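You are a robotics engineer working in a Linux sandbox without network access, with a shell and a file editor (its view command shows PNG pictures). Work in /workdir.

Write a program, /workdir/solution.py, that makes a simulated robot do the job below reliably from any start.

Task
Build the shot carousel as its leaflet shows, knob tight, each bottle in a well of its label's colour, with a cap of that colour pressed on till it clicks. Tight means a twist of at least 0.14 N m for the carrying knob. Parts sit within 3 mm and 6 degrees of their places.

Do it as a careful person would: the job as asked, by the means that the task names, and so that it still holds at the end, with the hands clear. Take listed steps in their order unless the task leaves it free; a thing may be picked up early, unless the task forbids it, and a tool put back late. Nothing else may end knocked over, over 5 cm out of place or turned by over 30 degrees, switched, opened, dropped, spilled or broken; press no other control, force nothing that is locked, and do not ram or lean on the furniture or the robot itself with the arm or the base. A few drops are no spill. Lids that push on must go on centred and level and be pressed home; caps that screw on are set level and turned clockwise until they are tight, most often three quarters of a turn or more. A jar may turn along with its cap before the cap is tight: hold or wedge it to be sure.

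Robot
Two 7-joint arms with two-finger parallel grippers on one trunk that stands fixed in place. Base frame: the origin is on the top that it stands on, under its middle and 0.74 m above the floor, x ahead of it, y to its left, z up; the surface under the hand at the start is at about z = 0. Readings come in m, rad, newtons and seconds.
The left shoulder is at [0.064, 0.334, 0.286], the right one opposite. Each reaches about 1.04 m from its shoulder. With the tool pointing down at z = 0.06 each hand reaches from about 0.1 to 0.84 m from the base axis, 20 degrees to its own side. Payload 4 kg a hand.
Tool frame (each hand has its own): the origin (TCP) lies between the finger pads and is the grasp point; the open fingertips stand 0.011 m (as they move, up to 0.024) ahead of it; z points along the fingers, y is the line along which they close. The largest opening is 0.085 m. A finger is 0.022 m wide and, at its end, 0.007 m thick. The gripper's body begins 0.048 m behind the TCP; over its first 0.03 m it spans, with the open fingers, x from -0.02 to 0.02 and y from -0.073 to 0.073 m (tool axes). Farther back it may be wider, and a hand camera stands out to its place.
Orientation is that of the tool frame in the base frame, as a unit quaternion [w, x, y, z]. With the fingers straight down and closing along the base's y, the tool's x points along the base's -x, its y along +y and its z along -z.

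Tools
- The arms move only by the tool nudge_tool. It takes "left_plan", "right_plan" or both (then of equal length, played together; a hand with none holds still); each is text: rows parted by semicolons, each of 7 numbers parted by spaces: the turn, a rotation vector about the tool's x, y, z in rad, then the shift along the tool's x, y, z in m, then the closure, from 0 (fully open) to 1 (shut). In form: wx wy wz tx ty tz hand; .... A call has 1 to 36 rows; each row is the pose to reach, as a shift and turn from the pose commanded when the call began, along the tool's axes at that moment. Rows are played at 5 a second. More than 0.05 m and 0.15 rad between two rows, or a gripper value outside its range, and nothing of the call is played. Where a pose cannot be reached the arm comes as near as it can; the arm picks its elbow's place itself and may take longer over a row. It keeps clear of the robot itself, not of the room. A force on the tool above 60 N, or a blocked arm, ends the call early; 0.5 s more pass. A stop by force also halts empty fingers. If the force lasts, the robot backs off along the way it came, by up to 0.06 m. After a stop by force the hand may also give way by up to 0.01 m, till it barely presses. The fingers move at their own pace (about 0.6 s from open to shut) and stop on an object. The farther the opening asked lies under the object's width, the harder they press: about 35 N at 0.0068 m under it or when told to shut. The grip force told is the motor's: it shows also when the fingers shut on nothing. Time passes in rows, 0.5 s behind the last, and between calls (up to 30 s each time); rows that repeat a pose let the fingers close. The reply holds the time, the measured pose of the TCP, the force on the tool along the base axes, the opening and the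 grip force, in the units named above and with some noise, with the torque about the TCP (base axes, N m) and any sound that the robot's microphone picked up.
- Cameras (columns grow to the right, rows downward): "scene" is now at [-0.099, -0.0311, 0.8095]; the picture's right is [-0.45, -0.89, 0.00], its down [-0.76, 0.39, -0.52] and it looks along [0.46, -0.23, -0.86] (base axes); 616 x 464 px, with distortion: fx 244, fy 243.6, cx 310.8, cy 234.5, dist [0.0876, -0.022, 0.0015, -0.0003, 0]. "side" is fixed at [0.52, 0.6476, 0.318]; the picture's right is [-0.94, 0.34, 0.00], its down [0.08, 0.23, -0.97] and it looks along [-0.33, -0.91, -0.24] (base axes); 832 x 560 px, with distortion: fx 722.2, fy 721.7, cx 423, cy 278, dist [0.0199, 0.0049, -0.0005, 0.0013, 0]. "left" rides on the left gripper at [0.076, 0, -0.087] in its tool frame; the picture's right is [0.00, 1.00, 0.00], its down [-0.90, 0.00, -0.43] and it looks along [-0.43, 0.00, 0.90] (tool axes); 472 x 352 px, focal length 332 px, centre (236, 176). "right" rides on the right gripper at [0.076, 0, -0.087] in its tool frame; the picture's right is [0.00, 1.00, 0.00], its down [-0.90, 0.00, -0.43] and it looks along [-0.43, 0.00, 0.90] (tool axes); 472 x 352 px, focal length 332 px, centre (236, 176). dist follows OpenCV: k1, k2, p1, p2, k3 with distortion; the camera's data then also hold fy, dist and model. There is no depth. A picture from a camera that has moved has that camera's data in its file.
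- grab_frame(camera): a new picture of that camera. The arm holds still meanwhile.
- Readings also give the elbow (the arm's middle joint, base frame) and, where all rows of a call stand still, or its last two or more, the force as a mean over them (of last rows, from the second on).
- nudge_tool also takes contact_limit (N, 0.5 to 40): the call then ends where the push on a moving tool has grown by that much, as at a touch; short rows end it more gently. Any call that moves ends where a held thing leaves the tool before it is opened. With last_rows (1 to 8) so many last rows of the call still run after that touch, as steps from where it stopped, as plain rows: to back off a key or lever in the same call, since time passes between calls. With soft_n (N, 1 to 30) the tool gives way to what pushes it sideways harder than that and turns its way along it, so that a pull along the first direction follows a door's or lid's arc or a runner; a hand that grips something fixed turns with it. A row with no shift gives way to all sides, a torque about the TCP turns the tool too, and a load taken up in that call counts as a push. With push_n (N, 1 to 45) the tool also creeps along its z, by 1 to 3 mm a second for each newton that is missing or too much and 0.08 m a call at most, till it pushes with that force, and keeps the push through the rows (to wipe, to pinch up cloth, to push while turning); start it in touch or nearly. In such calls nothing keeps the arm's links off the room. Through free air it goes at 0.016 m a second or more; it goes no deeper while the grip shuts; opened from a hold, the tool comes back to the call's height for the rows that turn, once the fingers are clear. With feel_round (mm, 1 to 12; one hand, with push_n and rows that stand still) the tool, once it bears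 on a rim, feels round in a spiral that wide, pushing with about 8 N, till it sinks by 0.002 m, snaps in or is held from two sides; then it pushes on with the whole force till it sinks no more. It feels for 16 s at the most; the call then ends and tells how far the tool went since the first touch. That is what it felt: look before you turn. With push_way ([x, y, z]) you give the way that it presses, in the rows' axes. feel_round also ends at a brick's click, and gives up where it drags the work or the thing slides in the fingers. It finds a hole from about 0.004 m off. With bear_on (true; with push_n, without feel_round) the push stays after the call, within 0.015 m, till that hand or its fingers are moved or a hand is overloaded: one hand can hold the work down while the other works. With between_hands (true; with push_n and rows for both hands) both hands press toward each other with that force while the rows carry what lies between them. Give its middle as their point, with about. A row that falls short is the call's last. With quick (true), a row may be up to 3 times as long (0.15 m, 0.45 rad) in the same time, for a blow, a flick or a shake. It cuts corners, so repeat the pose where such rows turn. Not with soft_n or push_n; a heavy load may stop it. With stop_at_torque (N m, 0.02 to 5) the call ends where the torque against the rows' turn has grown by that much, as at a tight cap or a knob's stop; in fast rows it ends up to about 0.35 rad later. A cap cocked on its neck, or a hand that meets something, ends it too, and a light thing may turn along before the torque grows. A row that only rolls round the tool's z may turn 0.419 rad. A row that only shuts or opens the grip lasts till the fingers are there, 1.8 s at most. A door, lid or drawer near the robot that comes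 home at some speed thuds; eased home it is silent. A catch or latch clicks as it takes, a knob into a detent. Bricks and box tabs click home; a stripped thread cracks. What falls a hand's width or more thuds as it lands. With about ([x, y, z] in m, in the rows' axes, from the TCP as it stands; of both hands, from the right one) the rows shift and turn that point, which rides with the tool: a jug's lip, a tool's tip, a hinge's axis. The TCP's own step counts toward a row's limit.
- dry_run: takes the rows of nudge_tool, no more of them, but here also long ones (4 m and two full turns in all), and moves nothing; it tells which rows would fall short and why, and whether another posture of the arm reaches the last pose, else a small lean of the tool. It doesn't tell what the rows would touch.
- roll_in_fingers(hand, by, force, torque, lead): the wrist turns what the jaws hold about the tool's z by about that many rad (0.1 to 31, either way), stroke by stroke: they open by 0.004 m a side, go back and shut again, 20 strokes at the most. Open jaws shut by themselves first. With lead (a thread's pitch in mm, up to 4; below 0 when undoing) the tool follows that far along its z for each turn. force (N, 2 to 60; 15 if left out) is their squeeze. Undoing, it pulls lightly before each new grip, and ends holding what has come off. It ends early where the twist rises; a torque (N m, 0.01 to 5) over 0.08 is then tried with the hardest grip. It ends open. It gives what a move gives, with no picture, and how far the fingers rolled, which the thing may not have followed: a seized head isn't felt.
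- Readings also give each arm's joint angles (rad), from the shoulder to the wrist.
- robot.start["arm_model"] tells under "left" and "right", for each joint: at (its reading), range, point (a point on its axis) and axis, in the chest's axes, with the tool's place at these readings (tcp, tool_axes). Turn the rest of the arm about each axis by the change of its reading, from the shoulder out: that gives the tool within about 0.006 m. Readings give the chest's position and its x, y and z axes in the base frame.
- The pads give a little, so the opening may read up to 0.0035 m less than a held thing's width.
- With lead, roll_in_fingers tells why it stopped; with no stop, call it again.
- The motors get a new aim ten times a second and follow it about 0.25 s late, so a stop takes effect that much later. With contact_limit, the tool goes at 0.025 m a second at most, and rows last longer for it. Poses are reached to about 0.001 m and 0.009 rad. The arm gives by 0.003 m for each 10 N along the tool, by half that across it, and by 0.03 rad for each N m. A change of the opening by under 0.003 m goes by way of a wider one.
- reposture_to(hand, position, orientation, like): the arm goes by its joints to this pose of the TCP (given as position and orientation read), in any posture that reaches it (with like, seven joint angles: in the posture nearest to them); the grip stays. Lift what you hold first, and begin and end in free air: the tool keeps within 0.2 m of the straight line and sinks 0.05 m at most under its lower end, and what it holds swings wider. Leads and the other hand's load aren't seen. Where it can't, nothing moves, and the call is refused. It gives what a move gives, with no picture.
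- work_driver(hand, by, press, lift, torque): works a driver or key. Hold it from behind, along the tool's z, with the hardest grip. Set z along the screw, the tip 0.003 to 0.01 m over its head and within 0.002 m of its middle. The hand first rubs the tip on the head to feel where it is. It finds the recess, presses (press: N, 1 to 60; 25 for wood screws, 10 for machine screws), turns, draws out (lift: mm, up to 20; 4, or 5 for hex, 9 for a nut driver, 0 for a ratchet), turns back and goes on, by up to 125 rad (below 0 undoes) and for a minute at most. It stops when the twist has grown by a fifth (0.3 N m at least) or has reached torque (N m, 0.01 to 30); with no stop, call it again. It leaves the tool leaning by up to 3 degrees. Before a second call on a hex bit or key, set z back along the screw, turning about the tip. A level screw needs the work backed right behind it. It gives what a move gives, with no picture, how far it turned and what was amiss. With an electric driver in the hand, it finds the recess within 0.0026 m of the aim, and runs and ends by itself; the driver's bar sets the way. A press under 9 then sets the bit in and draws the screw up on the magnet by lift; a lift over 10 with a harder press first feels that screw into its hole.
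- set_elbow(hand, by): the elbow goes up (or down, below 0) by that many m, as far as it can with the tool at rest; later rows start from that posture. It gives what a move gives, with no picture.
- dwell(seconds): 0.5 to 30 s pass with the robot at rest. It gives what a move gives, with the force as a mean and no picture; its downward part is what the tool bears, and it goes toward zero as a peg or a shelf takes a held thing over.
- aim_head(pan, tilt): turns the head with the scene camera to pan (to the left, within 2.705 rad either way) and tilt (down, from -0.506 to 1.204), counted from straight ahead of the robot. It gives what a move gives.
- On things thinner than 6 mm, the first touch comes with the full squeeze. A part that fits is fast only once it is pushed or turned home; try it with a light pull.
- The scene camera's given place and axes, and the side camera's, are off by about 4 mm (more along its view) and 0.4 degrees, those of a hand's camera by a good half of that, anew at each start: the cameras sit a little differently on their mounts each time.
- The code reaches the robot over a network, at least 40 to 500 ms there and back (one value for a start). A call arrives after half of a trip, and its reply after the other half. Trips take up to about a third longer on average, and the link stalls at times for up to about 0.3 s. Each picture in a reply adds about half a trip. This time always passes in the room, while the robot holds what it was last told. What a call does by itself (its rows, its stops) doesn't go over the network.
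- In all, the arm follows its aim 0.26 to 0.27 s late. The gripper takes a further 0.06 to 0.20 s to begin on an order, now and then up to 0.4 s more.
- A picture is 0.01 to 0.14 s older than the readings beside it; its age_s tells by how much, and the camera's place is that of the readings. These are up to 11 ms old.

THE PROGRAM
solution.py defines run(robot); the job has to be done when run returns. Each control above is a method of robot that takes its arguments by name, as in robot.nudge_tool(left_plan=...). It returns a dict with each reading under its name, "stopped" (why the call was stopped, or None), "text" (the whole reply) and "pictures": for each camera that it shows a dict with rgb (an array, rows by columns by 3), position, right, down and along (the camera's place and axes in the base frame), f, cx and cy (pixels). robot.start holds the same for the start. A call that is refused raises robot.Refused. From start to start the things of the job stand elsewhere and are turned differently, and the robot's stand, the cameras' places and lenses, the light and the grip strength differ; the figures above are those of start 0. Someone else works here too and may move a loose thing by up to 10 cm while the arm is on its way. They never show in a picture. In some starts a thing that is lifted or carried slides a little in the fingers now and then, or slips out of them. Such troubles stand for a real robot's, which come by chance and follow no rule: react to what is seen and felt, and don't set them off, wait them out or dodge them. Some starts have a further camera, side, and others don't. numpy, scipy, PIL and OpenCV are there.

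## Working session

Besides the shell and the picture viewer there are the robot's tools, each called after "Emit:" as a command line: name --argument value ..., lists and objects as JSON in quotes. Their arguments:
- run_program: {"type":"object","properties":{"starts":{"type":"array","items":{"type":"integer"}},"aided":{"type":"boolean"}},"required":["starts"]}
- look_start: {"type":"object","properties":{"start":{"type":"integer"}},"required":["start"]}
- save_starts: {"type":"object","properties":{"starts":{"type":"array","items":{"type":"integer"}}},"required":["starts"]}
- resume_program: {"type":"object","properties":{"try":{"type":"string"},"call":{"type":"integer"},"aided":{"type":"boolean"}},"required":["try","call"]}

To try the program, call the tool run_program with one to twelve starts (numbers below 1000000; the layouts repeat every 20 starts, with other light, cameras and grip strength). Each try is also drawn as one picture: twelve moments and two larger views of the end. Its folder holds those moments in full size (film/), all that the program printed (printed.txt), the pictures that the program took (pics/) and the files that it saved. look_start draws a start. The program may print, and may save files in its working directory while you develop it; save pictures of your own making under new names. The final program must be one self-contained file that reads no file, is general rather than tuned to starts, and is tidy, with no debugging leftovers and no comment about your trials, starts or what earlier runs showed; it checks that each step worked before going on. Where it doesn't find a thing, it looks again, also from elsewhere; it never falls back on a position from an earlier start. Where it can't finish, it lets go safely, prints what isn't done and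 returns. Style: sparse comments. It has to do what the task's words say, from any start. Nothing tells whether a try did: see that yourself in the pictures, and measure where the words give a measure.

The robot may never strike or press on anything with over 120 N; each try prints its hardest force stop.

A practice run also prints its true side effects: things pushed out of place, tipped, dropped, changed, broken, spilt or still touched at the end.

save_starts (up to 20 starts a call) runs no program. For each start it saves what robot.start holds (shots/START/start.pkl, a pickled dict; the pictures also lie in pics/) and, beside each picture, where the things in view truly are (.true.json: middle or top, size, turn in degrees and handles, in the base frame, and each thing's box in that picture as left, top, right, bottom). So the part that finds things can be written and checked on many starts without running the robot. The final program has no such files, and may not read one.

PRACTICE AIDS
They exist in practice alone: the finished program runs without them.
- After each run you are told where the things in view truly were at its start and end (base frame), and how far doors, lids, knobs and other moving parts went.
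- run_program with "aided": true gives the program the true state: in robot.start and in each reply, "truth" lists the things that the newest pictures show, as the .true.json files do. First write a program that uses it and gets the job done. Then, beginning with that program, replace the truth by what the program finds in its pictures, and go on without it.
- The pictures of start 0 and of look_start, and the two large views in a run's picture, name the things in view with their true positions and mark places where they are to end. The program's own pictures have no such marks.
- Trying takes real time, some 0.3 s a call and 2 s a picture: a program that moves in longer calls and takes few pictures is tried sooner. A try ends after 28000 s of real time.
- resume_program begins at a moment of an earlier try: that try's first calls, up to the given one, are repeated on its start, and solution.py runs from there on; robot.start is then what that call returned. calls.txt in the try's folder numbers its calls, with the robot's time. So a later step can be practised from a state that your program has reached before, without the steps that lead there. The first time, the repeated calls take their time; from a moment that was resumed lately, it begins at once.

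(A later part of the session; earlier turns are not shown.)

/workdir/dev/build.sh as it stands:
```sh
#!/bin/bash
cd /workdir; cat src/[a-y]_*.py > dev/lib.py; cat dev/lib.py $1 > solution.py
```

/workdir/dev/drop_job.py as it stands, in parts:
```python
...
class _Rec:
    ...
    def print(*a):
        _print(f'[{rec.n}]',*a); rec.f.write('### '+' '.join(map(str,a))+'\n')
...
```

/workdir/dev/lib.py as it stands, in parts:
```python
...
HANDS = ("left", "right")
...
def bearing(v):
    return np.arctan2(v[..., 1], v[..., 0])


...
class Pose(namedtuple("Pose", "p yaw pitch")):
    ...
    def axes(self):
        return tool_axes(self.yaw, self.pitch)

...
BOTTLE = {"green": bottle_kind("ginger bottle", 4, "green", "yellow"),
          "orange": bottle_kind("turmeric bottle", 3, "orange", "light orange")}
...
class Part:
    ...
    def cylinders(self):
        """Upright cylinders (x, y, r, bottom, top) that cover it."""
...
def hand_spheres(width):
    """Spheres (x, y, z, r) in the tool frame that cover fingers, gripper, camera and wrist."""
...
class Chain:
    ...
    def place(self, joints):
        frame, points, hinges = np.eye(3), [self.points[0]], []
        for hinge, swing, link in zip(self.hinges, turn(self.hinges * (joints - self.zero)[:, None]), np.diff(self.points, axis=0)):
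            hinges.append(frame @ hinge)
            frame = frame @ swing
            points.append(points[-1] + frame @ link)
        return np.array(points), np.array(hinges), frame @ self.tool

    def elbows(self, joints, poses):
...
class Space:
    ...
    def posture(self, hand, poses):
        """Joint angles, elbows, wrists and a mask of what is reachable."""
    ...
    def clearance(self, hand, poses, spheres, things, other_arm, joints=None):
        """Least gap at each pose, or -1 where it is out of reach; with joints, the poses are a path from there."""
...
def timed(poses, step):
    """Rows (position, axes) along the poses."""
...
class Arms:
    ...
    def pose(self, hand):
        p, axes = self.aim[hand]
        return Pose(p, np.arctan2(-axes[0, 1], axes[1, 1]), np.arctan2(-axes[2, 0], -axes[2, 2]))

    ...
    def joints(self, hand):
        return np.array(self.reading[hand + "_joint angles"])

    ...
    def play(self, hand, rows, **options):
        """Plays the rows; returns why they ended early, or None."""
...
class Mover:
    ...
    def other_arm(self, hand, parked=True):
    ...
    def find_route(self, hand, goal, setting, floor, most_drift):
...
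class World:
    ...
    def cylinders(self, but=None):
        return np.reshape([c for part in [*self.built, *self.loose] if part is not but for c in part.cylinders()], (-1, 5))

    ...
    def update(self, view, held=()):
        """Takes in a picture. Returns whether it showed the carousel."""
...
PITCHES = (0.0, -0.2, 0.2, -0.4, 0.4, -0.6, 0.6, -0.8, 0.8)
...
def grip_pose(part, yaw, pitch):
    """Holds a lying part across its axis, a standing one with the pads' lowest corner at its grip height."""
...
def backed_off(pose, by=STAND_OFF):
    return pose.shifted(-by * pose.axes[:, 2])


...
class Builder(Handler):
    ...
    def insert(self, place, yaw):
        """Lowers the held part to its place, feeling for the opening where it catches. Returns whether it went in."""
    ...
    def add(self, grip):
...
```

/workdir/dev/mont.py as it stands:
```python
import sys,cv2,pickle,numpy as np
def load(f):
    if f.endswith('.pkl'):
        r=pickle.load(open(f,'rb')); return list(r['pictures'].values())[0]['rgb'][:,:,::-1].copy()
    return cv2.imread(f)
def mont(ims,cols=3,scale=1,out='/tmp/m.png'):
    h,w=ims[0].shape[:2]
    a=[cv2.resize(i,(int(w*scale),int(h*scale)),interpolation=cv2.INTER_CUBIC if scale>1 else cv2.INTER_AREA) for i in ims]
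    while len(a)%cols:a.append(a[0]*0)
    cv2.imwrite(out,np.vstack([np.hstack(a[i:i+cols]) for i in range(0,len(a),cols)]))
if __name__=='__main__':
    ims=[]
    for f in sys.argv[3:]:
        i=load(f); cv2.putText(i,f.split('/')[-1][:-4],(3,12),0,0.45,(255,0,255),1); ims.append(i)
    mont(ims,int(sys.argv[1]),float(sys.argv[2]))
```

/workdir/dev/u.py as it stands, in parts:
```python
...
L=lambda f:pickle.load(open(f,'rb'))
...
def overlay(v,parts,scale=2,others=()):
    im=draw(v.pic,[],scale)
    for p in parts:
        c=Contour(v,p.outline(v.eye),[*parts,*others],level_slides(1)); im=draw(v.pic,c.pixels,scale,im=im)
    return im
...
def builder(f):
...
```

View /tmp/m.png

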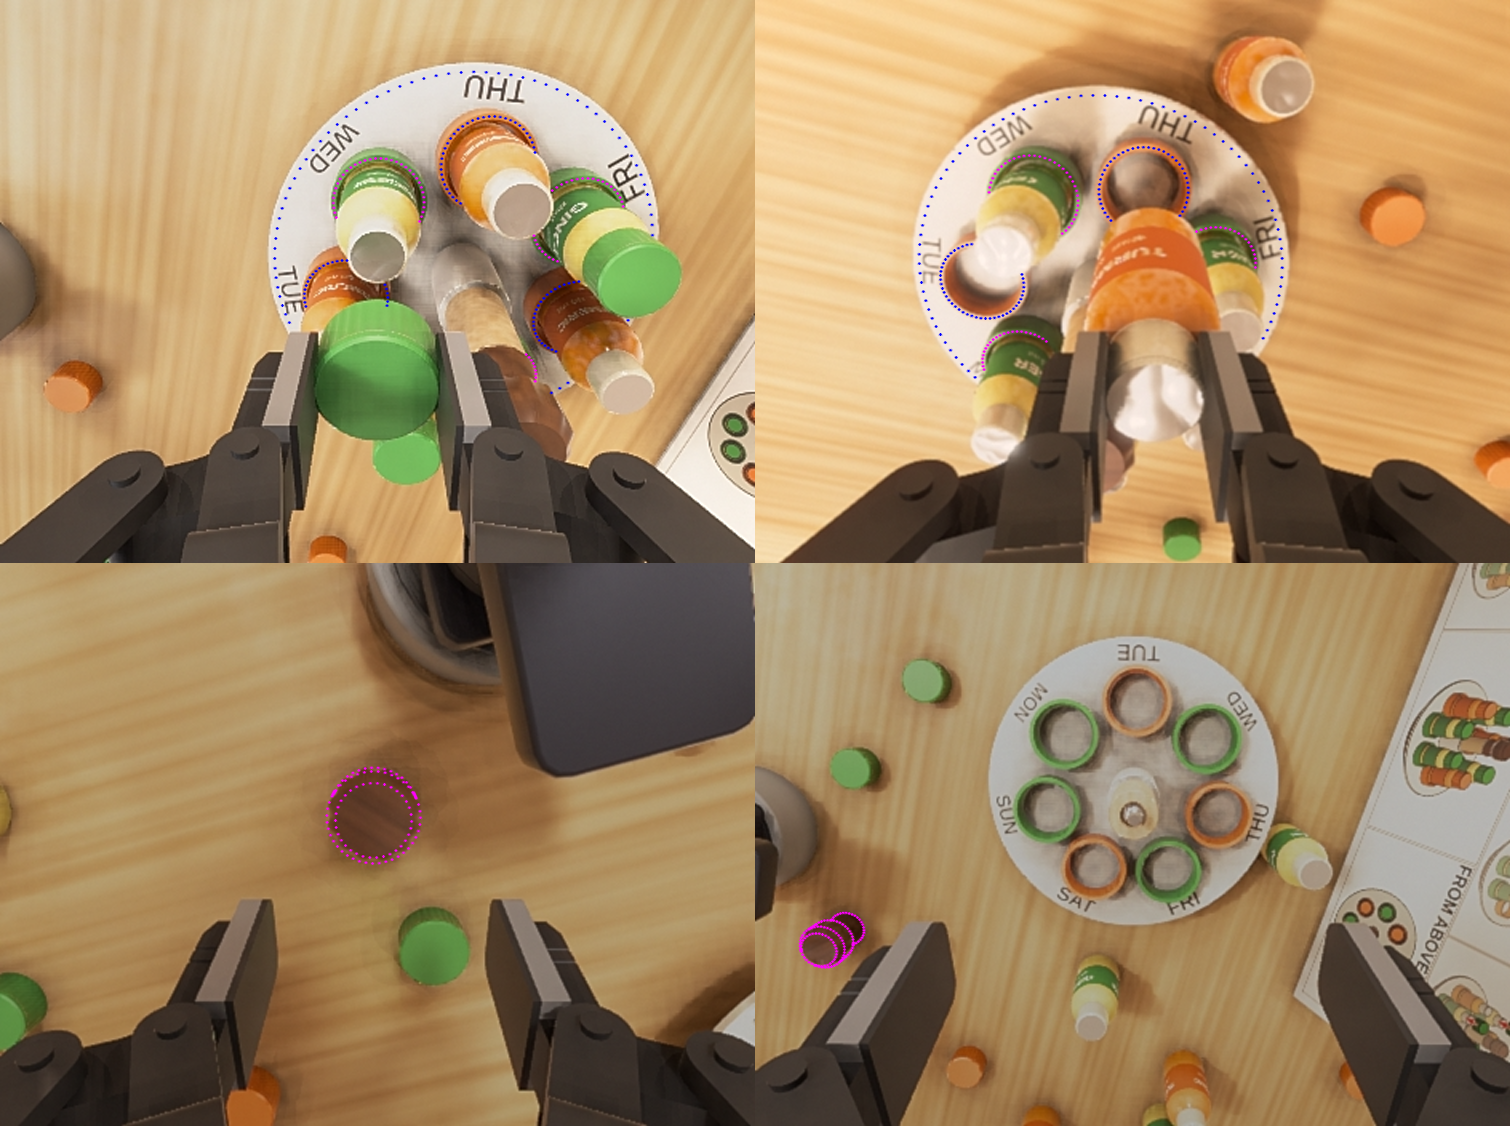

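```bash
cd /workdir && grep -c "blocked" runs/018_*/log.txt; cat > /tmp/c.py <<'E'
from u import *
for f in ['36/g0304','37/g0464','37/g0479']:
    b=builder(f'runs/018_start{f}.pkl'); w=b.world; h='right'; r=b.arms.reading; sp=b.space
    print(f,b.space.room,r['right_elbow'],r['right_joint angles'],sp.chain[h].place(b.arms.joints(h))[0][3])
    if f[:2]=='36':
        setting=hand_spheres(.05),np.add(w.cylinders(),[0,0,.012,0,.008]),b.other_arm(h,False)
        legs=b.find_route(h,b.parking[h],setting,.22,.15); path=list(chain(*legs))
    else:
        q=b.arms.pose(h); path=[backed_off(q,-x) for x in np.linspace(0,.09,7)]
    E=sp.chain[h].elbows(b.arms.joints(h),path); E0=sp.posture(h,path)[1]
    for q,e,e0 in list(zip(path,E,E0))[::1+len(path)//12]: print('  ',q.p,round(q.yaw,2),round(q.pitch,2),e,e0,round(e[1]-sp.room.right,3))
E
dev/py /tmp/c.py; ls runs/018_start36/film | tail -3
```

```text
runs/018_start30/log.txt:0
runs/018_start31/log.txt:0
runs/018_start32/log.txt:0
runs/018_start33/log.txt:0
runs/018_start34/log.txt:0
runs/018_start35/log.txt:0
runs/018_start36/log.txt:1
runs/018_start37/log.txt:1
runs/018_start38/log.txt:0
runs/018_start39/log.txt:0
36/g0304 Room(right=np.float64(-0.44799999999999907), back=np.float64(0.6919999999999994), leaflet_front=np.float64(0.4719999999999996), leaflet_right=np.float64(-0.0359999999999987), left=np.float64(0.4644336626427702)) [0.2133, -0.283, 0.6769] [0.356, 0.396, -1.025, 2.327, 0.241, 0.607, 1.335] [ 0.2104 -0.2831  0.6761]
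   [ 0.1015 -0.0727  0.1302] 6.02 -0.2 [ 0.2101 -0.2825  0.6762] [ 0.0944 -0.2472  0.6969] 0.165
   [ 0.1015 -0.0727  0.1751] 6.02 -0.2 [ 0.1752 -0.3204  0.6905] [ 0.0764 -0.2905  0.7044] 0.128
   [ 0.1015 -0.0727  0.22  ] 6.02 -0.2 [ 0.1249 -0.3454  0.7014] [ 0.0622 -0.3246  0.7066] 0.103
   [ 0.1233 -0.0717  0.2329] 5.85 -0.19 [ 0.0925 -0.348   0.7051] [ 0.0585 -0.333   0.7066] 0.1
   [ 0.17   -0.0786  0.2588] 5.52 -0.16 [ 0.0029 -0.3098  0.7024] [ 0.0493 -0.3459  0.7062] 0.138
   [ 0.2164 -0.0979  0.2847] 5.17 -0.14 [-0.0185 -0.2885  0.6972] [ 0.0388 -0.3533  0.7054] 0.16
   [ 0.2575 -0.1281  0.3106] 4.83 -0.12 [-0.0252 -0.2681  0.6933] [ 0.0285 -0.356   0.7046] 0.18
   [ 0.2894 -0.1657  0.3365] 4.49 -0.09 [-0.023  -0.2497  0.6905] [ 0.0196 -0.3547  0.7039] 0.198
   [ 0.3103 -0.2058  0.3624] 4.16 -0.07 [-0.0149 -0.2344  0.6888] [ 0.0131 -0.3508  0.7035] 0.214
   [ 0.3344 -0.2399  0.3882] 3.84 -0.05 [ 0.0091 -0.2366  0.693 ] [ 0.0229 -0.3414  0.7048] 0.211
   [ 0.355  -0.2711  0.4141] 3.53 -0.02 [ 0.0355 -0.2524  0.6988] [ 0.0403 -0.3338  0.7061] 0.196
   [ 0.3734 -0.2986  0.44  ] 3.24 0.0 [ 0.0677 -0.2459  0.6982] [ 0.0636 -0.3296  0.7066] 0.202
37/g0464 Room(right=np.float64(-0.5999999999999992), back=np.float64(0.7479999999999993), leaflet_front=np.float64(0.5479999999999995), leaflet_right=np.float64(-0.2799999999999989), left=np.float64(0.3391704066698278)) [0.2679, -0.5177, 0.6002] [-0.716, 0.733, -0.319, 2.133, 0.323, 1.148, -0.145] [ 0.2676 -0.5179  0.5999]
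   [ 0.168  -0.4395  0.0923] 2.87 0.8 [ 0.2684 -0.5177  0.5995] [ 0.3006 -0.4555  0.6075] 0.082
   [ 0.1576 -0.4366  0.0819] 2.87 0.8 [ 0.2729 -0.5219  0.594 ] [ 0.3056 -0.4601  0.6019] 0.078
   [ 0.1472 -0.4338  0.0715] 2.87 0.8 [ 0.278  -0.5262  0.5876] [ 0.3111 -0.4652  0.5953] 0.074
   [ 0.1368 -0.4309  0.0611] 2.87 0.8 [ 0.2838 -0.5307  0.5803] [ 0.317  -0.4709  0.5878] 0.069
   [ 0.1264 -0.4281  0.0506] 2.87 0.8 [ 0.2903 -0.5352  0.5721] [ 0.3234 -0.4771  0.5792] 0.065
   [ 0.116  -0.4252  0.0402] 2.87 0.8 [ 0.2975 -0.5396  0.5629] [ 0.3302 -0.4838  0.5694] 0.06
   [ 0.1055 -0.4224  0.0298] 2.87 0.8 [ 0.3054 -0.5438  0.5525] [ 0.3372 -0.4911  0.5584] 0.056
37/g0479 Room(right=np.float64(-0.5999999999999992), back=np.float64(0.7479999999999993), leaflet_front=np.float64(0.5479999999999995), leaflet_right=np.float64(-0.2799999999999989), left=np.float64(0.3391704066698278)) [0.2785, -0.4958, 0.6045] [-0.623, 0.714, -0.192, 2.131, 0.271, 1.127, -0.058] [ 0.2799 -0.4945  0.6047]
   [ 0.1697 -0.4423  0.0924] 2.88 0.8 [ 0.2798 -0.4948  0.6046] [ 0.3004 -0.4553  0.6078] 0.105
   [ 0.1593 -0.4395  0.0819] 2.88 0.8 [ 0.2846 -0.4988  0.5991] [ 0.3053 -0.46    0.6021] 0.101
   [ 0.1489 -0.4368  0.0715] 2.88 0.8 [ 0.2901 -0.5031  0.5928] [ 0.3107 -0.4651  0.5957] 0.097
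   [ 0.1385 -0.434   0.061 ] 2.88 0.8 [ 0.2961 -0.5076  0.5855] [ 0.3166 -0.4708  0.5882] 0.092
   [ 0.1281 -0.4313  0.0506] 2.88 0.8 [ 0.3029 -0.5122  0.5772] [ 0.3229 -0.477   0.5797] 0.088
   [ 0.1177 -0.4285  0.0401] 2.88 0.8 [ 0.3103 -0.5167  0.5679] [ 0.3295 -0.4838  0.5701] 0.083
   [ 0.1073 -0.4258  0.0297] 2.88 0.8 [ 0.3185 -0.5212  0.5574] [ 0.3364 -0.4911  0.5592] 0.079
09_303s.png
10_379s.png
11_457s.png
```

View /workdir/runs/018_start36/film.png

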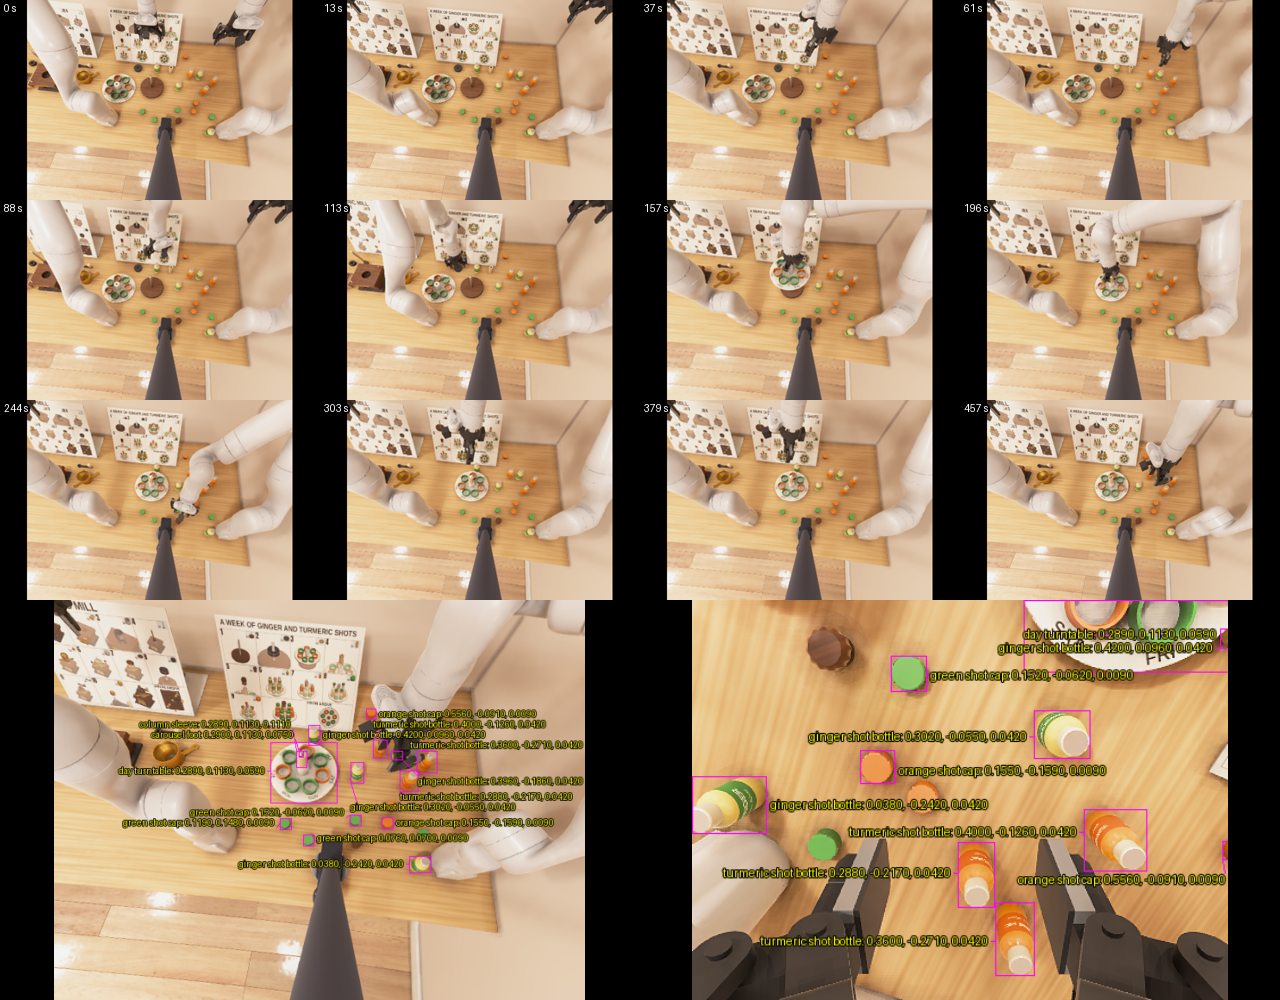

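```bash
cd /workdir && cat > /tmp/k_job.py <<'E'


def run(robot):
    import sys; sys.path.insert(0,'/workdir/dev'); import u
    b=u.builder('/workdir/runs/018_start36/g0304.pkl'); w=b.world; h='right'; sp=b.space
    setting=hand_spheres(.05),np.add(w.cylinders(),[0,0,.012,0,.008]),b.other_arm(h,False)
    legs=b.find_route(h,b.parking[h],setting,.22,.15)
    rows=[r for leg in legs for r in timed(leg,.045)]
    P=[Pose(p,np.arctan2(-a[0,1],a[1,1]),np.arctan2(-a[2,0],-a[2,2])) for p,a in rows]
    E=sp.chain[h].elbows(b.arms.joints(h),P)
    b.arms.robot=robot; print('arm_model' in robot.start)
    for i in range(0,16,2):
        s=b.arms.play(h,rows[i:i+2]); r=b.arms.reading
        print(r[h+'_position'],r[h+'_elbow'],E[i+1],r[h+'_joint angles'],s)
        if s: break
E
dev/build.sh /tmp/k_job.py; cat dev/kin.py
```

```text
import numpy as np,pickle
from scipy.spatial.transform import Rotation as Rot
class Kin:
    def __init__(s,m):
        s.at=np.array(m['at']); s.pt=np.array(m['point'])+[0,0,.2859]; s.ax=np.array(m['axis']); s.ax/=np.linalg.norm(s.ax,axis=1)[:,None]
        s.tcp=np.array(m['tcp'])+[0,0,.2859]; s.R=np.array(m['tool_axes']).T; s.rng=np.array(m['range']); s.q=s.at.copy()
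    def fk(s,q):
        Rs=Rot.from_rotvec(s.ax*(q-s.at)[:,None]).as_matrix(); R=np.eye(3); t=np.zeros(3); P=[];A=[]
        for i in range(7):
            P.append(R@s.pt[i]+t); A.append(R@s.ax[i]); t=t+R@(s.pt[i]-Rs[i]@s.pt[i]); R=R@Rs[i]
        return R@s.tcp+t,R@s.R,np.array(P),np.array(A)
    def ik(s,q,p,R):
        for it in range(25):
            a,Ra,P,A=s.fk(q); e=np.r_[p-a,Rot.from_matrix(R@Ra.T).as_rotvec()]
            if np.abs(e).max()<2e-4: break
            J=np.vstack([np.cross(A,a-P).T,A.T]); d=J.T@np.linalg.solve(J@J.T+1e-4*np.eye(6),e)
            q=np.clip(q+d*min(1,0.2/np.abs(d).max()),*s.rng.T)
        return q,np.linalg.norm(e[:3])+0.1*np.linalg.norm(e[3:])
```

Emit:
resume_program --try "018_start36" --call 303

```text
start 36: the program ran to its end; ended at 460 s after 8 calls; force stops 0; side effects: none; picture: runs/020_start36/film.png
truly, at the start (base frame, m): carousel foot middle [0.29, 0.113, 0.075], turned 93.0 degrees; bearing ring middle [0.428, 0.229, 0.006], turned -89.0 degrees; day turntable middle [0.267, 0.327, 0.027], turned -98.0 degrees; ginger shot bottle middle [0.42, 0.096, 0.042], turned -32.0 degrees; turmeric shot bottle middle [0.288, -0.217, 0.042], turned -21.0 degrees; ginger shot bottle middle [0.038, -0.242, 0.042], turned -70.0 degrees; turmeric shot bottle middle [0.36, -0.271, 0.042], turned 0.0 degrees; ginger shot bottle middle [0.302, -0.055, 0.042], turned -97.0 degrees; turmeric shot bottle middle [0.4, -0.126, 0.042], turned -62.0 degrees; ginger shot bottle middle [0.396, -0.186, 0.042], turned 96.0 degrees; column sleeve middle [0.43, 0.002, 0.025], turned -85.0 degrees; green shot cap middle [0.076, 0.07, 0.009], turned -103.0 degrees; orange shot cap middle [0.556, -0.091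, 0.009], turned 55.0 degrees; green shot cap middle [0.152, -0.062, 0.009], turned 109.0 degrees; orange shot cap middle [0.155, -0.159, 0.009], turned 109.0 degrees; green shot cap middle [0.119, 0.148, 0.009], turned -94.0 degrees
truly, at the end (base frame, m): carousel foot middle [0.29, 0.113, 0.075], turned 93.0 degrees; bearing ring middle [0.289, 0.113, 0.026], turned -121.0 degrees; day turntable middle [0.289, 0.113, 0.059], turned -116.0 degrees; ginger shot bottle middle [0.42, 0.096, 0.042], turned -32.0 degrees; turmeric shot bottle middle [0.288, -0.217, 0.042], turned -21.0 degrees; ginger shot bottle middle [0.038, -0.242, 0.042], turned -70.0 degrees; turmeric shot bottle middle [0.36, -0.271, 0.042], turned 0.0 degrees; ginger shot bottle middle [0.302, -0.055, 0.042], turned -97.0 degrees; turmeric shot bottle middle [0.4, -0.126, 0.042], turned -62.0 degrees; ginger shot bottle middle [0.396, -0.186, 0.042], turned 96.0 degrees; column sleeve middle [0.289, 0.113, 0.111], turned -71.0 degrees; green shot cap middle [0.076, 0.07, 0.009], turned -103.0 degrees; orange shot cap middle [0.556, -0.091, 0.009], turned 55.0 degrees; green shot cap middle [0.152, -0.062, 0.009], turned 109.0 degrees; orange shot cap middle [0.155, -0.159, 0.009], turned 109.0 degrees; green shot cap middle [0.119, 0.148, 0.009], turned -94.0 degrees
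True
[0.1025, -0.073, 0.1659] [0.1833, -0.3164, 0.6869] [ 0.184  -0.313   0.6877] [0.197, 0.312, -1.168, 2.264, 0.131, 0.745, 1.435] None
[0.1029, -0.0728, 0.2139] [0.1394, -0.3474, 0.6997] [ 0.1337 -0.3428  0.7   ] [-0.065, 0.211, -1.384, 2.166, 0.01, 0.93, 1.555] None
[0.1087, -0.0722, 0.224] [0.1259, -0.3511, 0.7004] [ 0.1157 -0.3472  0.7027] [-0.152, 0.178, -1.424, 2.143, -0.028, 0.965, 1.576] None
[0.1394, -0.0734, 0.2417] [0.0746, -0.3491, 0.7047] [ 0.064  -0.3425  0.7065] [-0.415, 0.061, -1.485, 2.103, -0.145, 1.028, 1.607] None
[0.1766, -0.0814, 0.2628] [0.0076, -0.311, 0.7045] [ 0.0042 -0.3122  0.7026] [-0.503, -0.12, -1.292, 2.047, -0.307, 1.147, 1.676] None
[0.2133, -0.0965, 0.282] [-0.0126, -0.294, 0.6989] [-0.0134 -0.2958  0.6988] [-0.581, -0.182, -1.192, 1.998, -0.333, 1.215, 1.571] None
[0.246, -0.1173, 0.3024] [-0.0159, -0.2829, 0.6966] [-0.0215 -0.2804  0.6957] [-0.656, -0.202, -1.127, 1.943, -0.325, 1.278, 1.426] None
[0.275, -0.1446, 0.3223] [-0.0227, -0.266, 0.6933] [-0.0228 -0.2662  0.6935] [-0.761, -0.232, -1.084, 1.887, -0.316, 1.342, 1.281] None
```

```bash
cd /workdir && cat > solution.py <<'E'
def run(robot):
    r=robot.start; print(r['right_elbow'],r['right_joint angles'],r['right_position'],r['stopped'])
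    robot.aim_head(pan=-1.2,tilt=0.5); robot.grab_frame(camera='scene')
E
```

```text
(no output)
```

Emit:
resume_program --try "018_start36" --call 306

```text
start 36: the program ran to its end; ended at 459 s after 2 calls; force stops 0; side effects: none; picture: runs/021_start36/film.png
truly, at the start (base frame, m): carousel foot middle [0.29, 0.113, 0.075], turned 93.0 degrees; bearing ring middle [0.428, 0.229, 0.006], turned -89.0 degrees; day turntable middle [0.267, 0.327, 0.027], turned -98.0 degrees; ginger shot bottle middle [0.42, 0.096, 0.042], turned -32.0 degrees; turmeric shot bottle middle [0.288, -0.217, 0.042], turned -21.0 degrees; ginger shot bottle middle [0.038, -0.242, 0.042], turned -70.0 degrees; turmeric shot bottle middle [0.36, -0.271, 0.042], turned 0.0 degrees; ginger shot bottle middle [0.302, -0.055, 0.042], turned -97.0 degrees; turmeric shot bottle middle [0.4, -0.126, 0.042], turned -62.0 degrees; ginger shot bottle middle [0.396, -0.186, 0.042], turned 96.0 degrees; column sleeve middle [0.43, 0.002, 0.025], turned -85.0 degrees; green shot cap middle [0.076, 0.07, 0.009], turned -103.0 degrees; orange shot cap middle [0.556, -0.091, 0.009], turned 55.0 degrees; green shot cap middle [0.152, -0.062, 0.009], turned 109.0 degrees; orange shot cap middle [0.155, -0.159, 0.009], turned 109.0 degrees; green shot cap middle [0.119, 0.148, 0.009], turned -94.0 degrees
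truly, at the end (base frame, m): carousel foot middle [0.29, 0.113, 0.075], turned 93.0 degrees; day turntable middle [0.289, 0.113, 0.059], turned -116.0 degrees; ginger shot bottle middle [0.42, 0.096, 0.042], turned -32.0 degrees; turmeric shot bottle middle [0.288, -0.217, 0.042], turned -21.0 degrees; ginger shot bottle middle [0.038, -0.242, 0.042], turned -70.0 degrees; turmeric shot bottle middle [0.36, -0.271, 0.042], turned 0.0 degrees; ginger shot bottle middle [0.302, -0.055, 0.042], turned -97.0 degrees; turmeric shot bottle middle [0.4, -0.126, 0.042], turned -62.0 degrees; ginger shot bottle middle [0.396, -0.186, 0.042], turned 96.0 degrees; column sleeve middle [0.289, 0.113, 0.111], turned -71.0 degrees; green shot cap middle [0.076, 0.07, 0.009], turned -103.0 degrees; orange shot cap middle [0.556, -0.091, 0.009], turned 55.0 degrees; green shot cap middle [0.152, -0.062, 0.009], turned 109.0 degrees; orange shot cap middle [0.155, -0.159, 0.009], turned 109.0 degrees; green shot cap middle [0.119, 0.148, 0.009], turned -94.0 degrees; orange shot cap middle [0.21, -0.171, 0.009], turned -172.0 degrees
[0.0852, -0.3949, 0.6992] [-0.972, 0.173, -1.918, 1.981, 0.063, 1.154, 1.007] [0.2233, -0.1028, 0.2886] stopped in row 14 (right hand): the arm was blocked (upper arm on something outside); the commanded pose is now the measured one
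```

```bash
cd /workdir
cat > /tmp/c.py <<'E'
from u import *
fs=[f for f in sorted(glob.glob('runs/018_start35/g*.pkl')) if 330<int(f[-8:-4])<352]
ims=[]
for f in fs:
    b=builder(f); w=b.world; v=b.view; w.update(v); K=[p for p in w.loose if p.kind is BOTTLE['green']]
    print(f,L(f)['state']['where'],[(p.p,p.axes[:,2],w.loose[p]) for p in K]); ims.append(overlay(v,K,1.6))
mont(ims[:4],2)
(p,)=K; sp=b.space
for h in HANDS:
  for yaw in bearing(p.axes[:,2])+np.array([0,np.pi]):
    P=[grip_pose(p,yaw,x) for x in sorted(PITCHES)]
    print(h,round(yaw,2),sp.clearance(h,P,hand_spheres(.052),w.cylinders(p),b.other_arm(h)).round(3),sp.clearance(h,P,hand_spheres(.052),[],b.other_arm(h)).round(3))
E
dev/py /tmp/c.py; dev/lg 018_start35 330 340 150
```

```text
runs/018_start35/g0334.pkl 334 step/pick/approach/picture [(array([ 0.1981, -0.3718,  0.    ]), array([0., 0., 1.]), 14)]
runs/018_start35/g0343.pkl 343 advance/find_carousel/view_of/picture [(array([ 0.1982, -0.3713,  0.0001]), array([ 0.0031, -0.0038,  1.    ]), -1), (array([ 0.1981, -0.3718,  0.    ]), array([0., 0., 1.]), -1), (array([ 0.1875, -0.3529,  0.0179]), array([-0.2929,  0.9562,  0.    ]), 0)]
runs/018_start35/g0347.pkl 347 step/clear_doubts/view_of/picture [(array([ 0.1877, -0.3533,  0.0179]), array([-0.2873,  0.9579,  0.    ]), 1)]
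runs/018_start35/g0351.pkl 351 advance/find_carousel/view_of/picture [(array([ 0.1874, -0.3533,  0.0179]), array([-0.2858,  0.9583,  0.    ]), 2)]
left 1.86 [-1.    -1.    -0.009 -0.009 -0.015 -1.    -1.    -1.    -1.   ] [-1.    -1.    -0.009 -0.009 -0.015 -1.    -1.    -1.    -1.   ]
left 5.0 [-1. -1. -1. -1. -1. -1. -1. -1. -1.] [-1. -1. -1. -1. -1. -1. -1. -1. -1.]
right 1.86 [-1.    -1.    -1.    -1.    -1.    -1.    -1.    -1.    -0.002] [-1.    -1.    -1.    -1.    -1.    -1.    -1.    -1.     0.016]
right 5.0 [-1. -1. -1. -1. -1. -1. -1. -1. -1.] [-1. -1. -1. -1. -1. -1. -1. -1. -1.]
330 advance/step/confirm/picture PIC held=None
332 step/pick/approach/travel t636 r [225.4, -398.4, 176.6] F[-0.9, 0.3, 0.3] Tz-0.03 w38.9  
334 step/pick/approach/picture PIC held=None
335 step/pick/reach_round/move t643 r [199.8, -374.8, 94.1] F[0.0, -0.8, 0.4] Tz0.01 w38.9  
336 pick/close_on/settle/move t644 r [200.5, -373.9, 93.5] F[-0.4, -0.2, -0.1] Tz-0.01 w38.9  
337 step/pick/close_on/grip t646 r [200.5, -373.9, 93.6] F[-1.1, -0.7, 0.3] Tz0.01 w22.6  
338 advance/step/pick/move t648 r [200.7, -374.2, 203.8] F[0.7, -1.5, -0.7] Tz-0.03 w14.6  STOP7: the held thing left the tool
### Trying again: the ginger bottle has slipped out of the fingers.
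340 advance/find_carousel/view_of/travel t651 r [340.9, -340.1, 326.5] F[0.4, 0.8, 1.0] Tz-0.02 w14.6  
```

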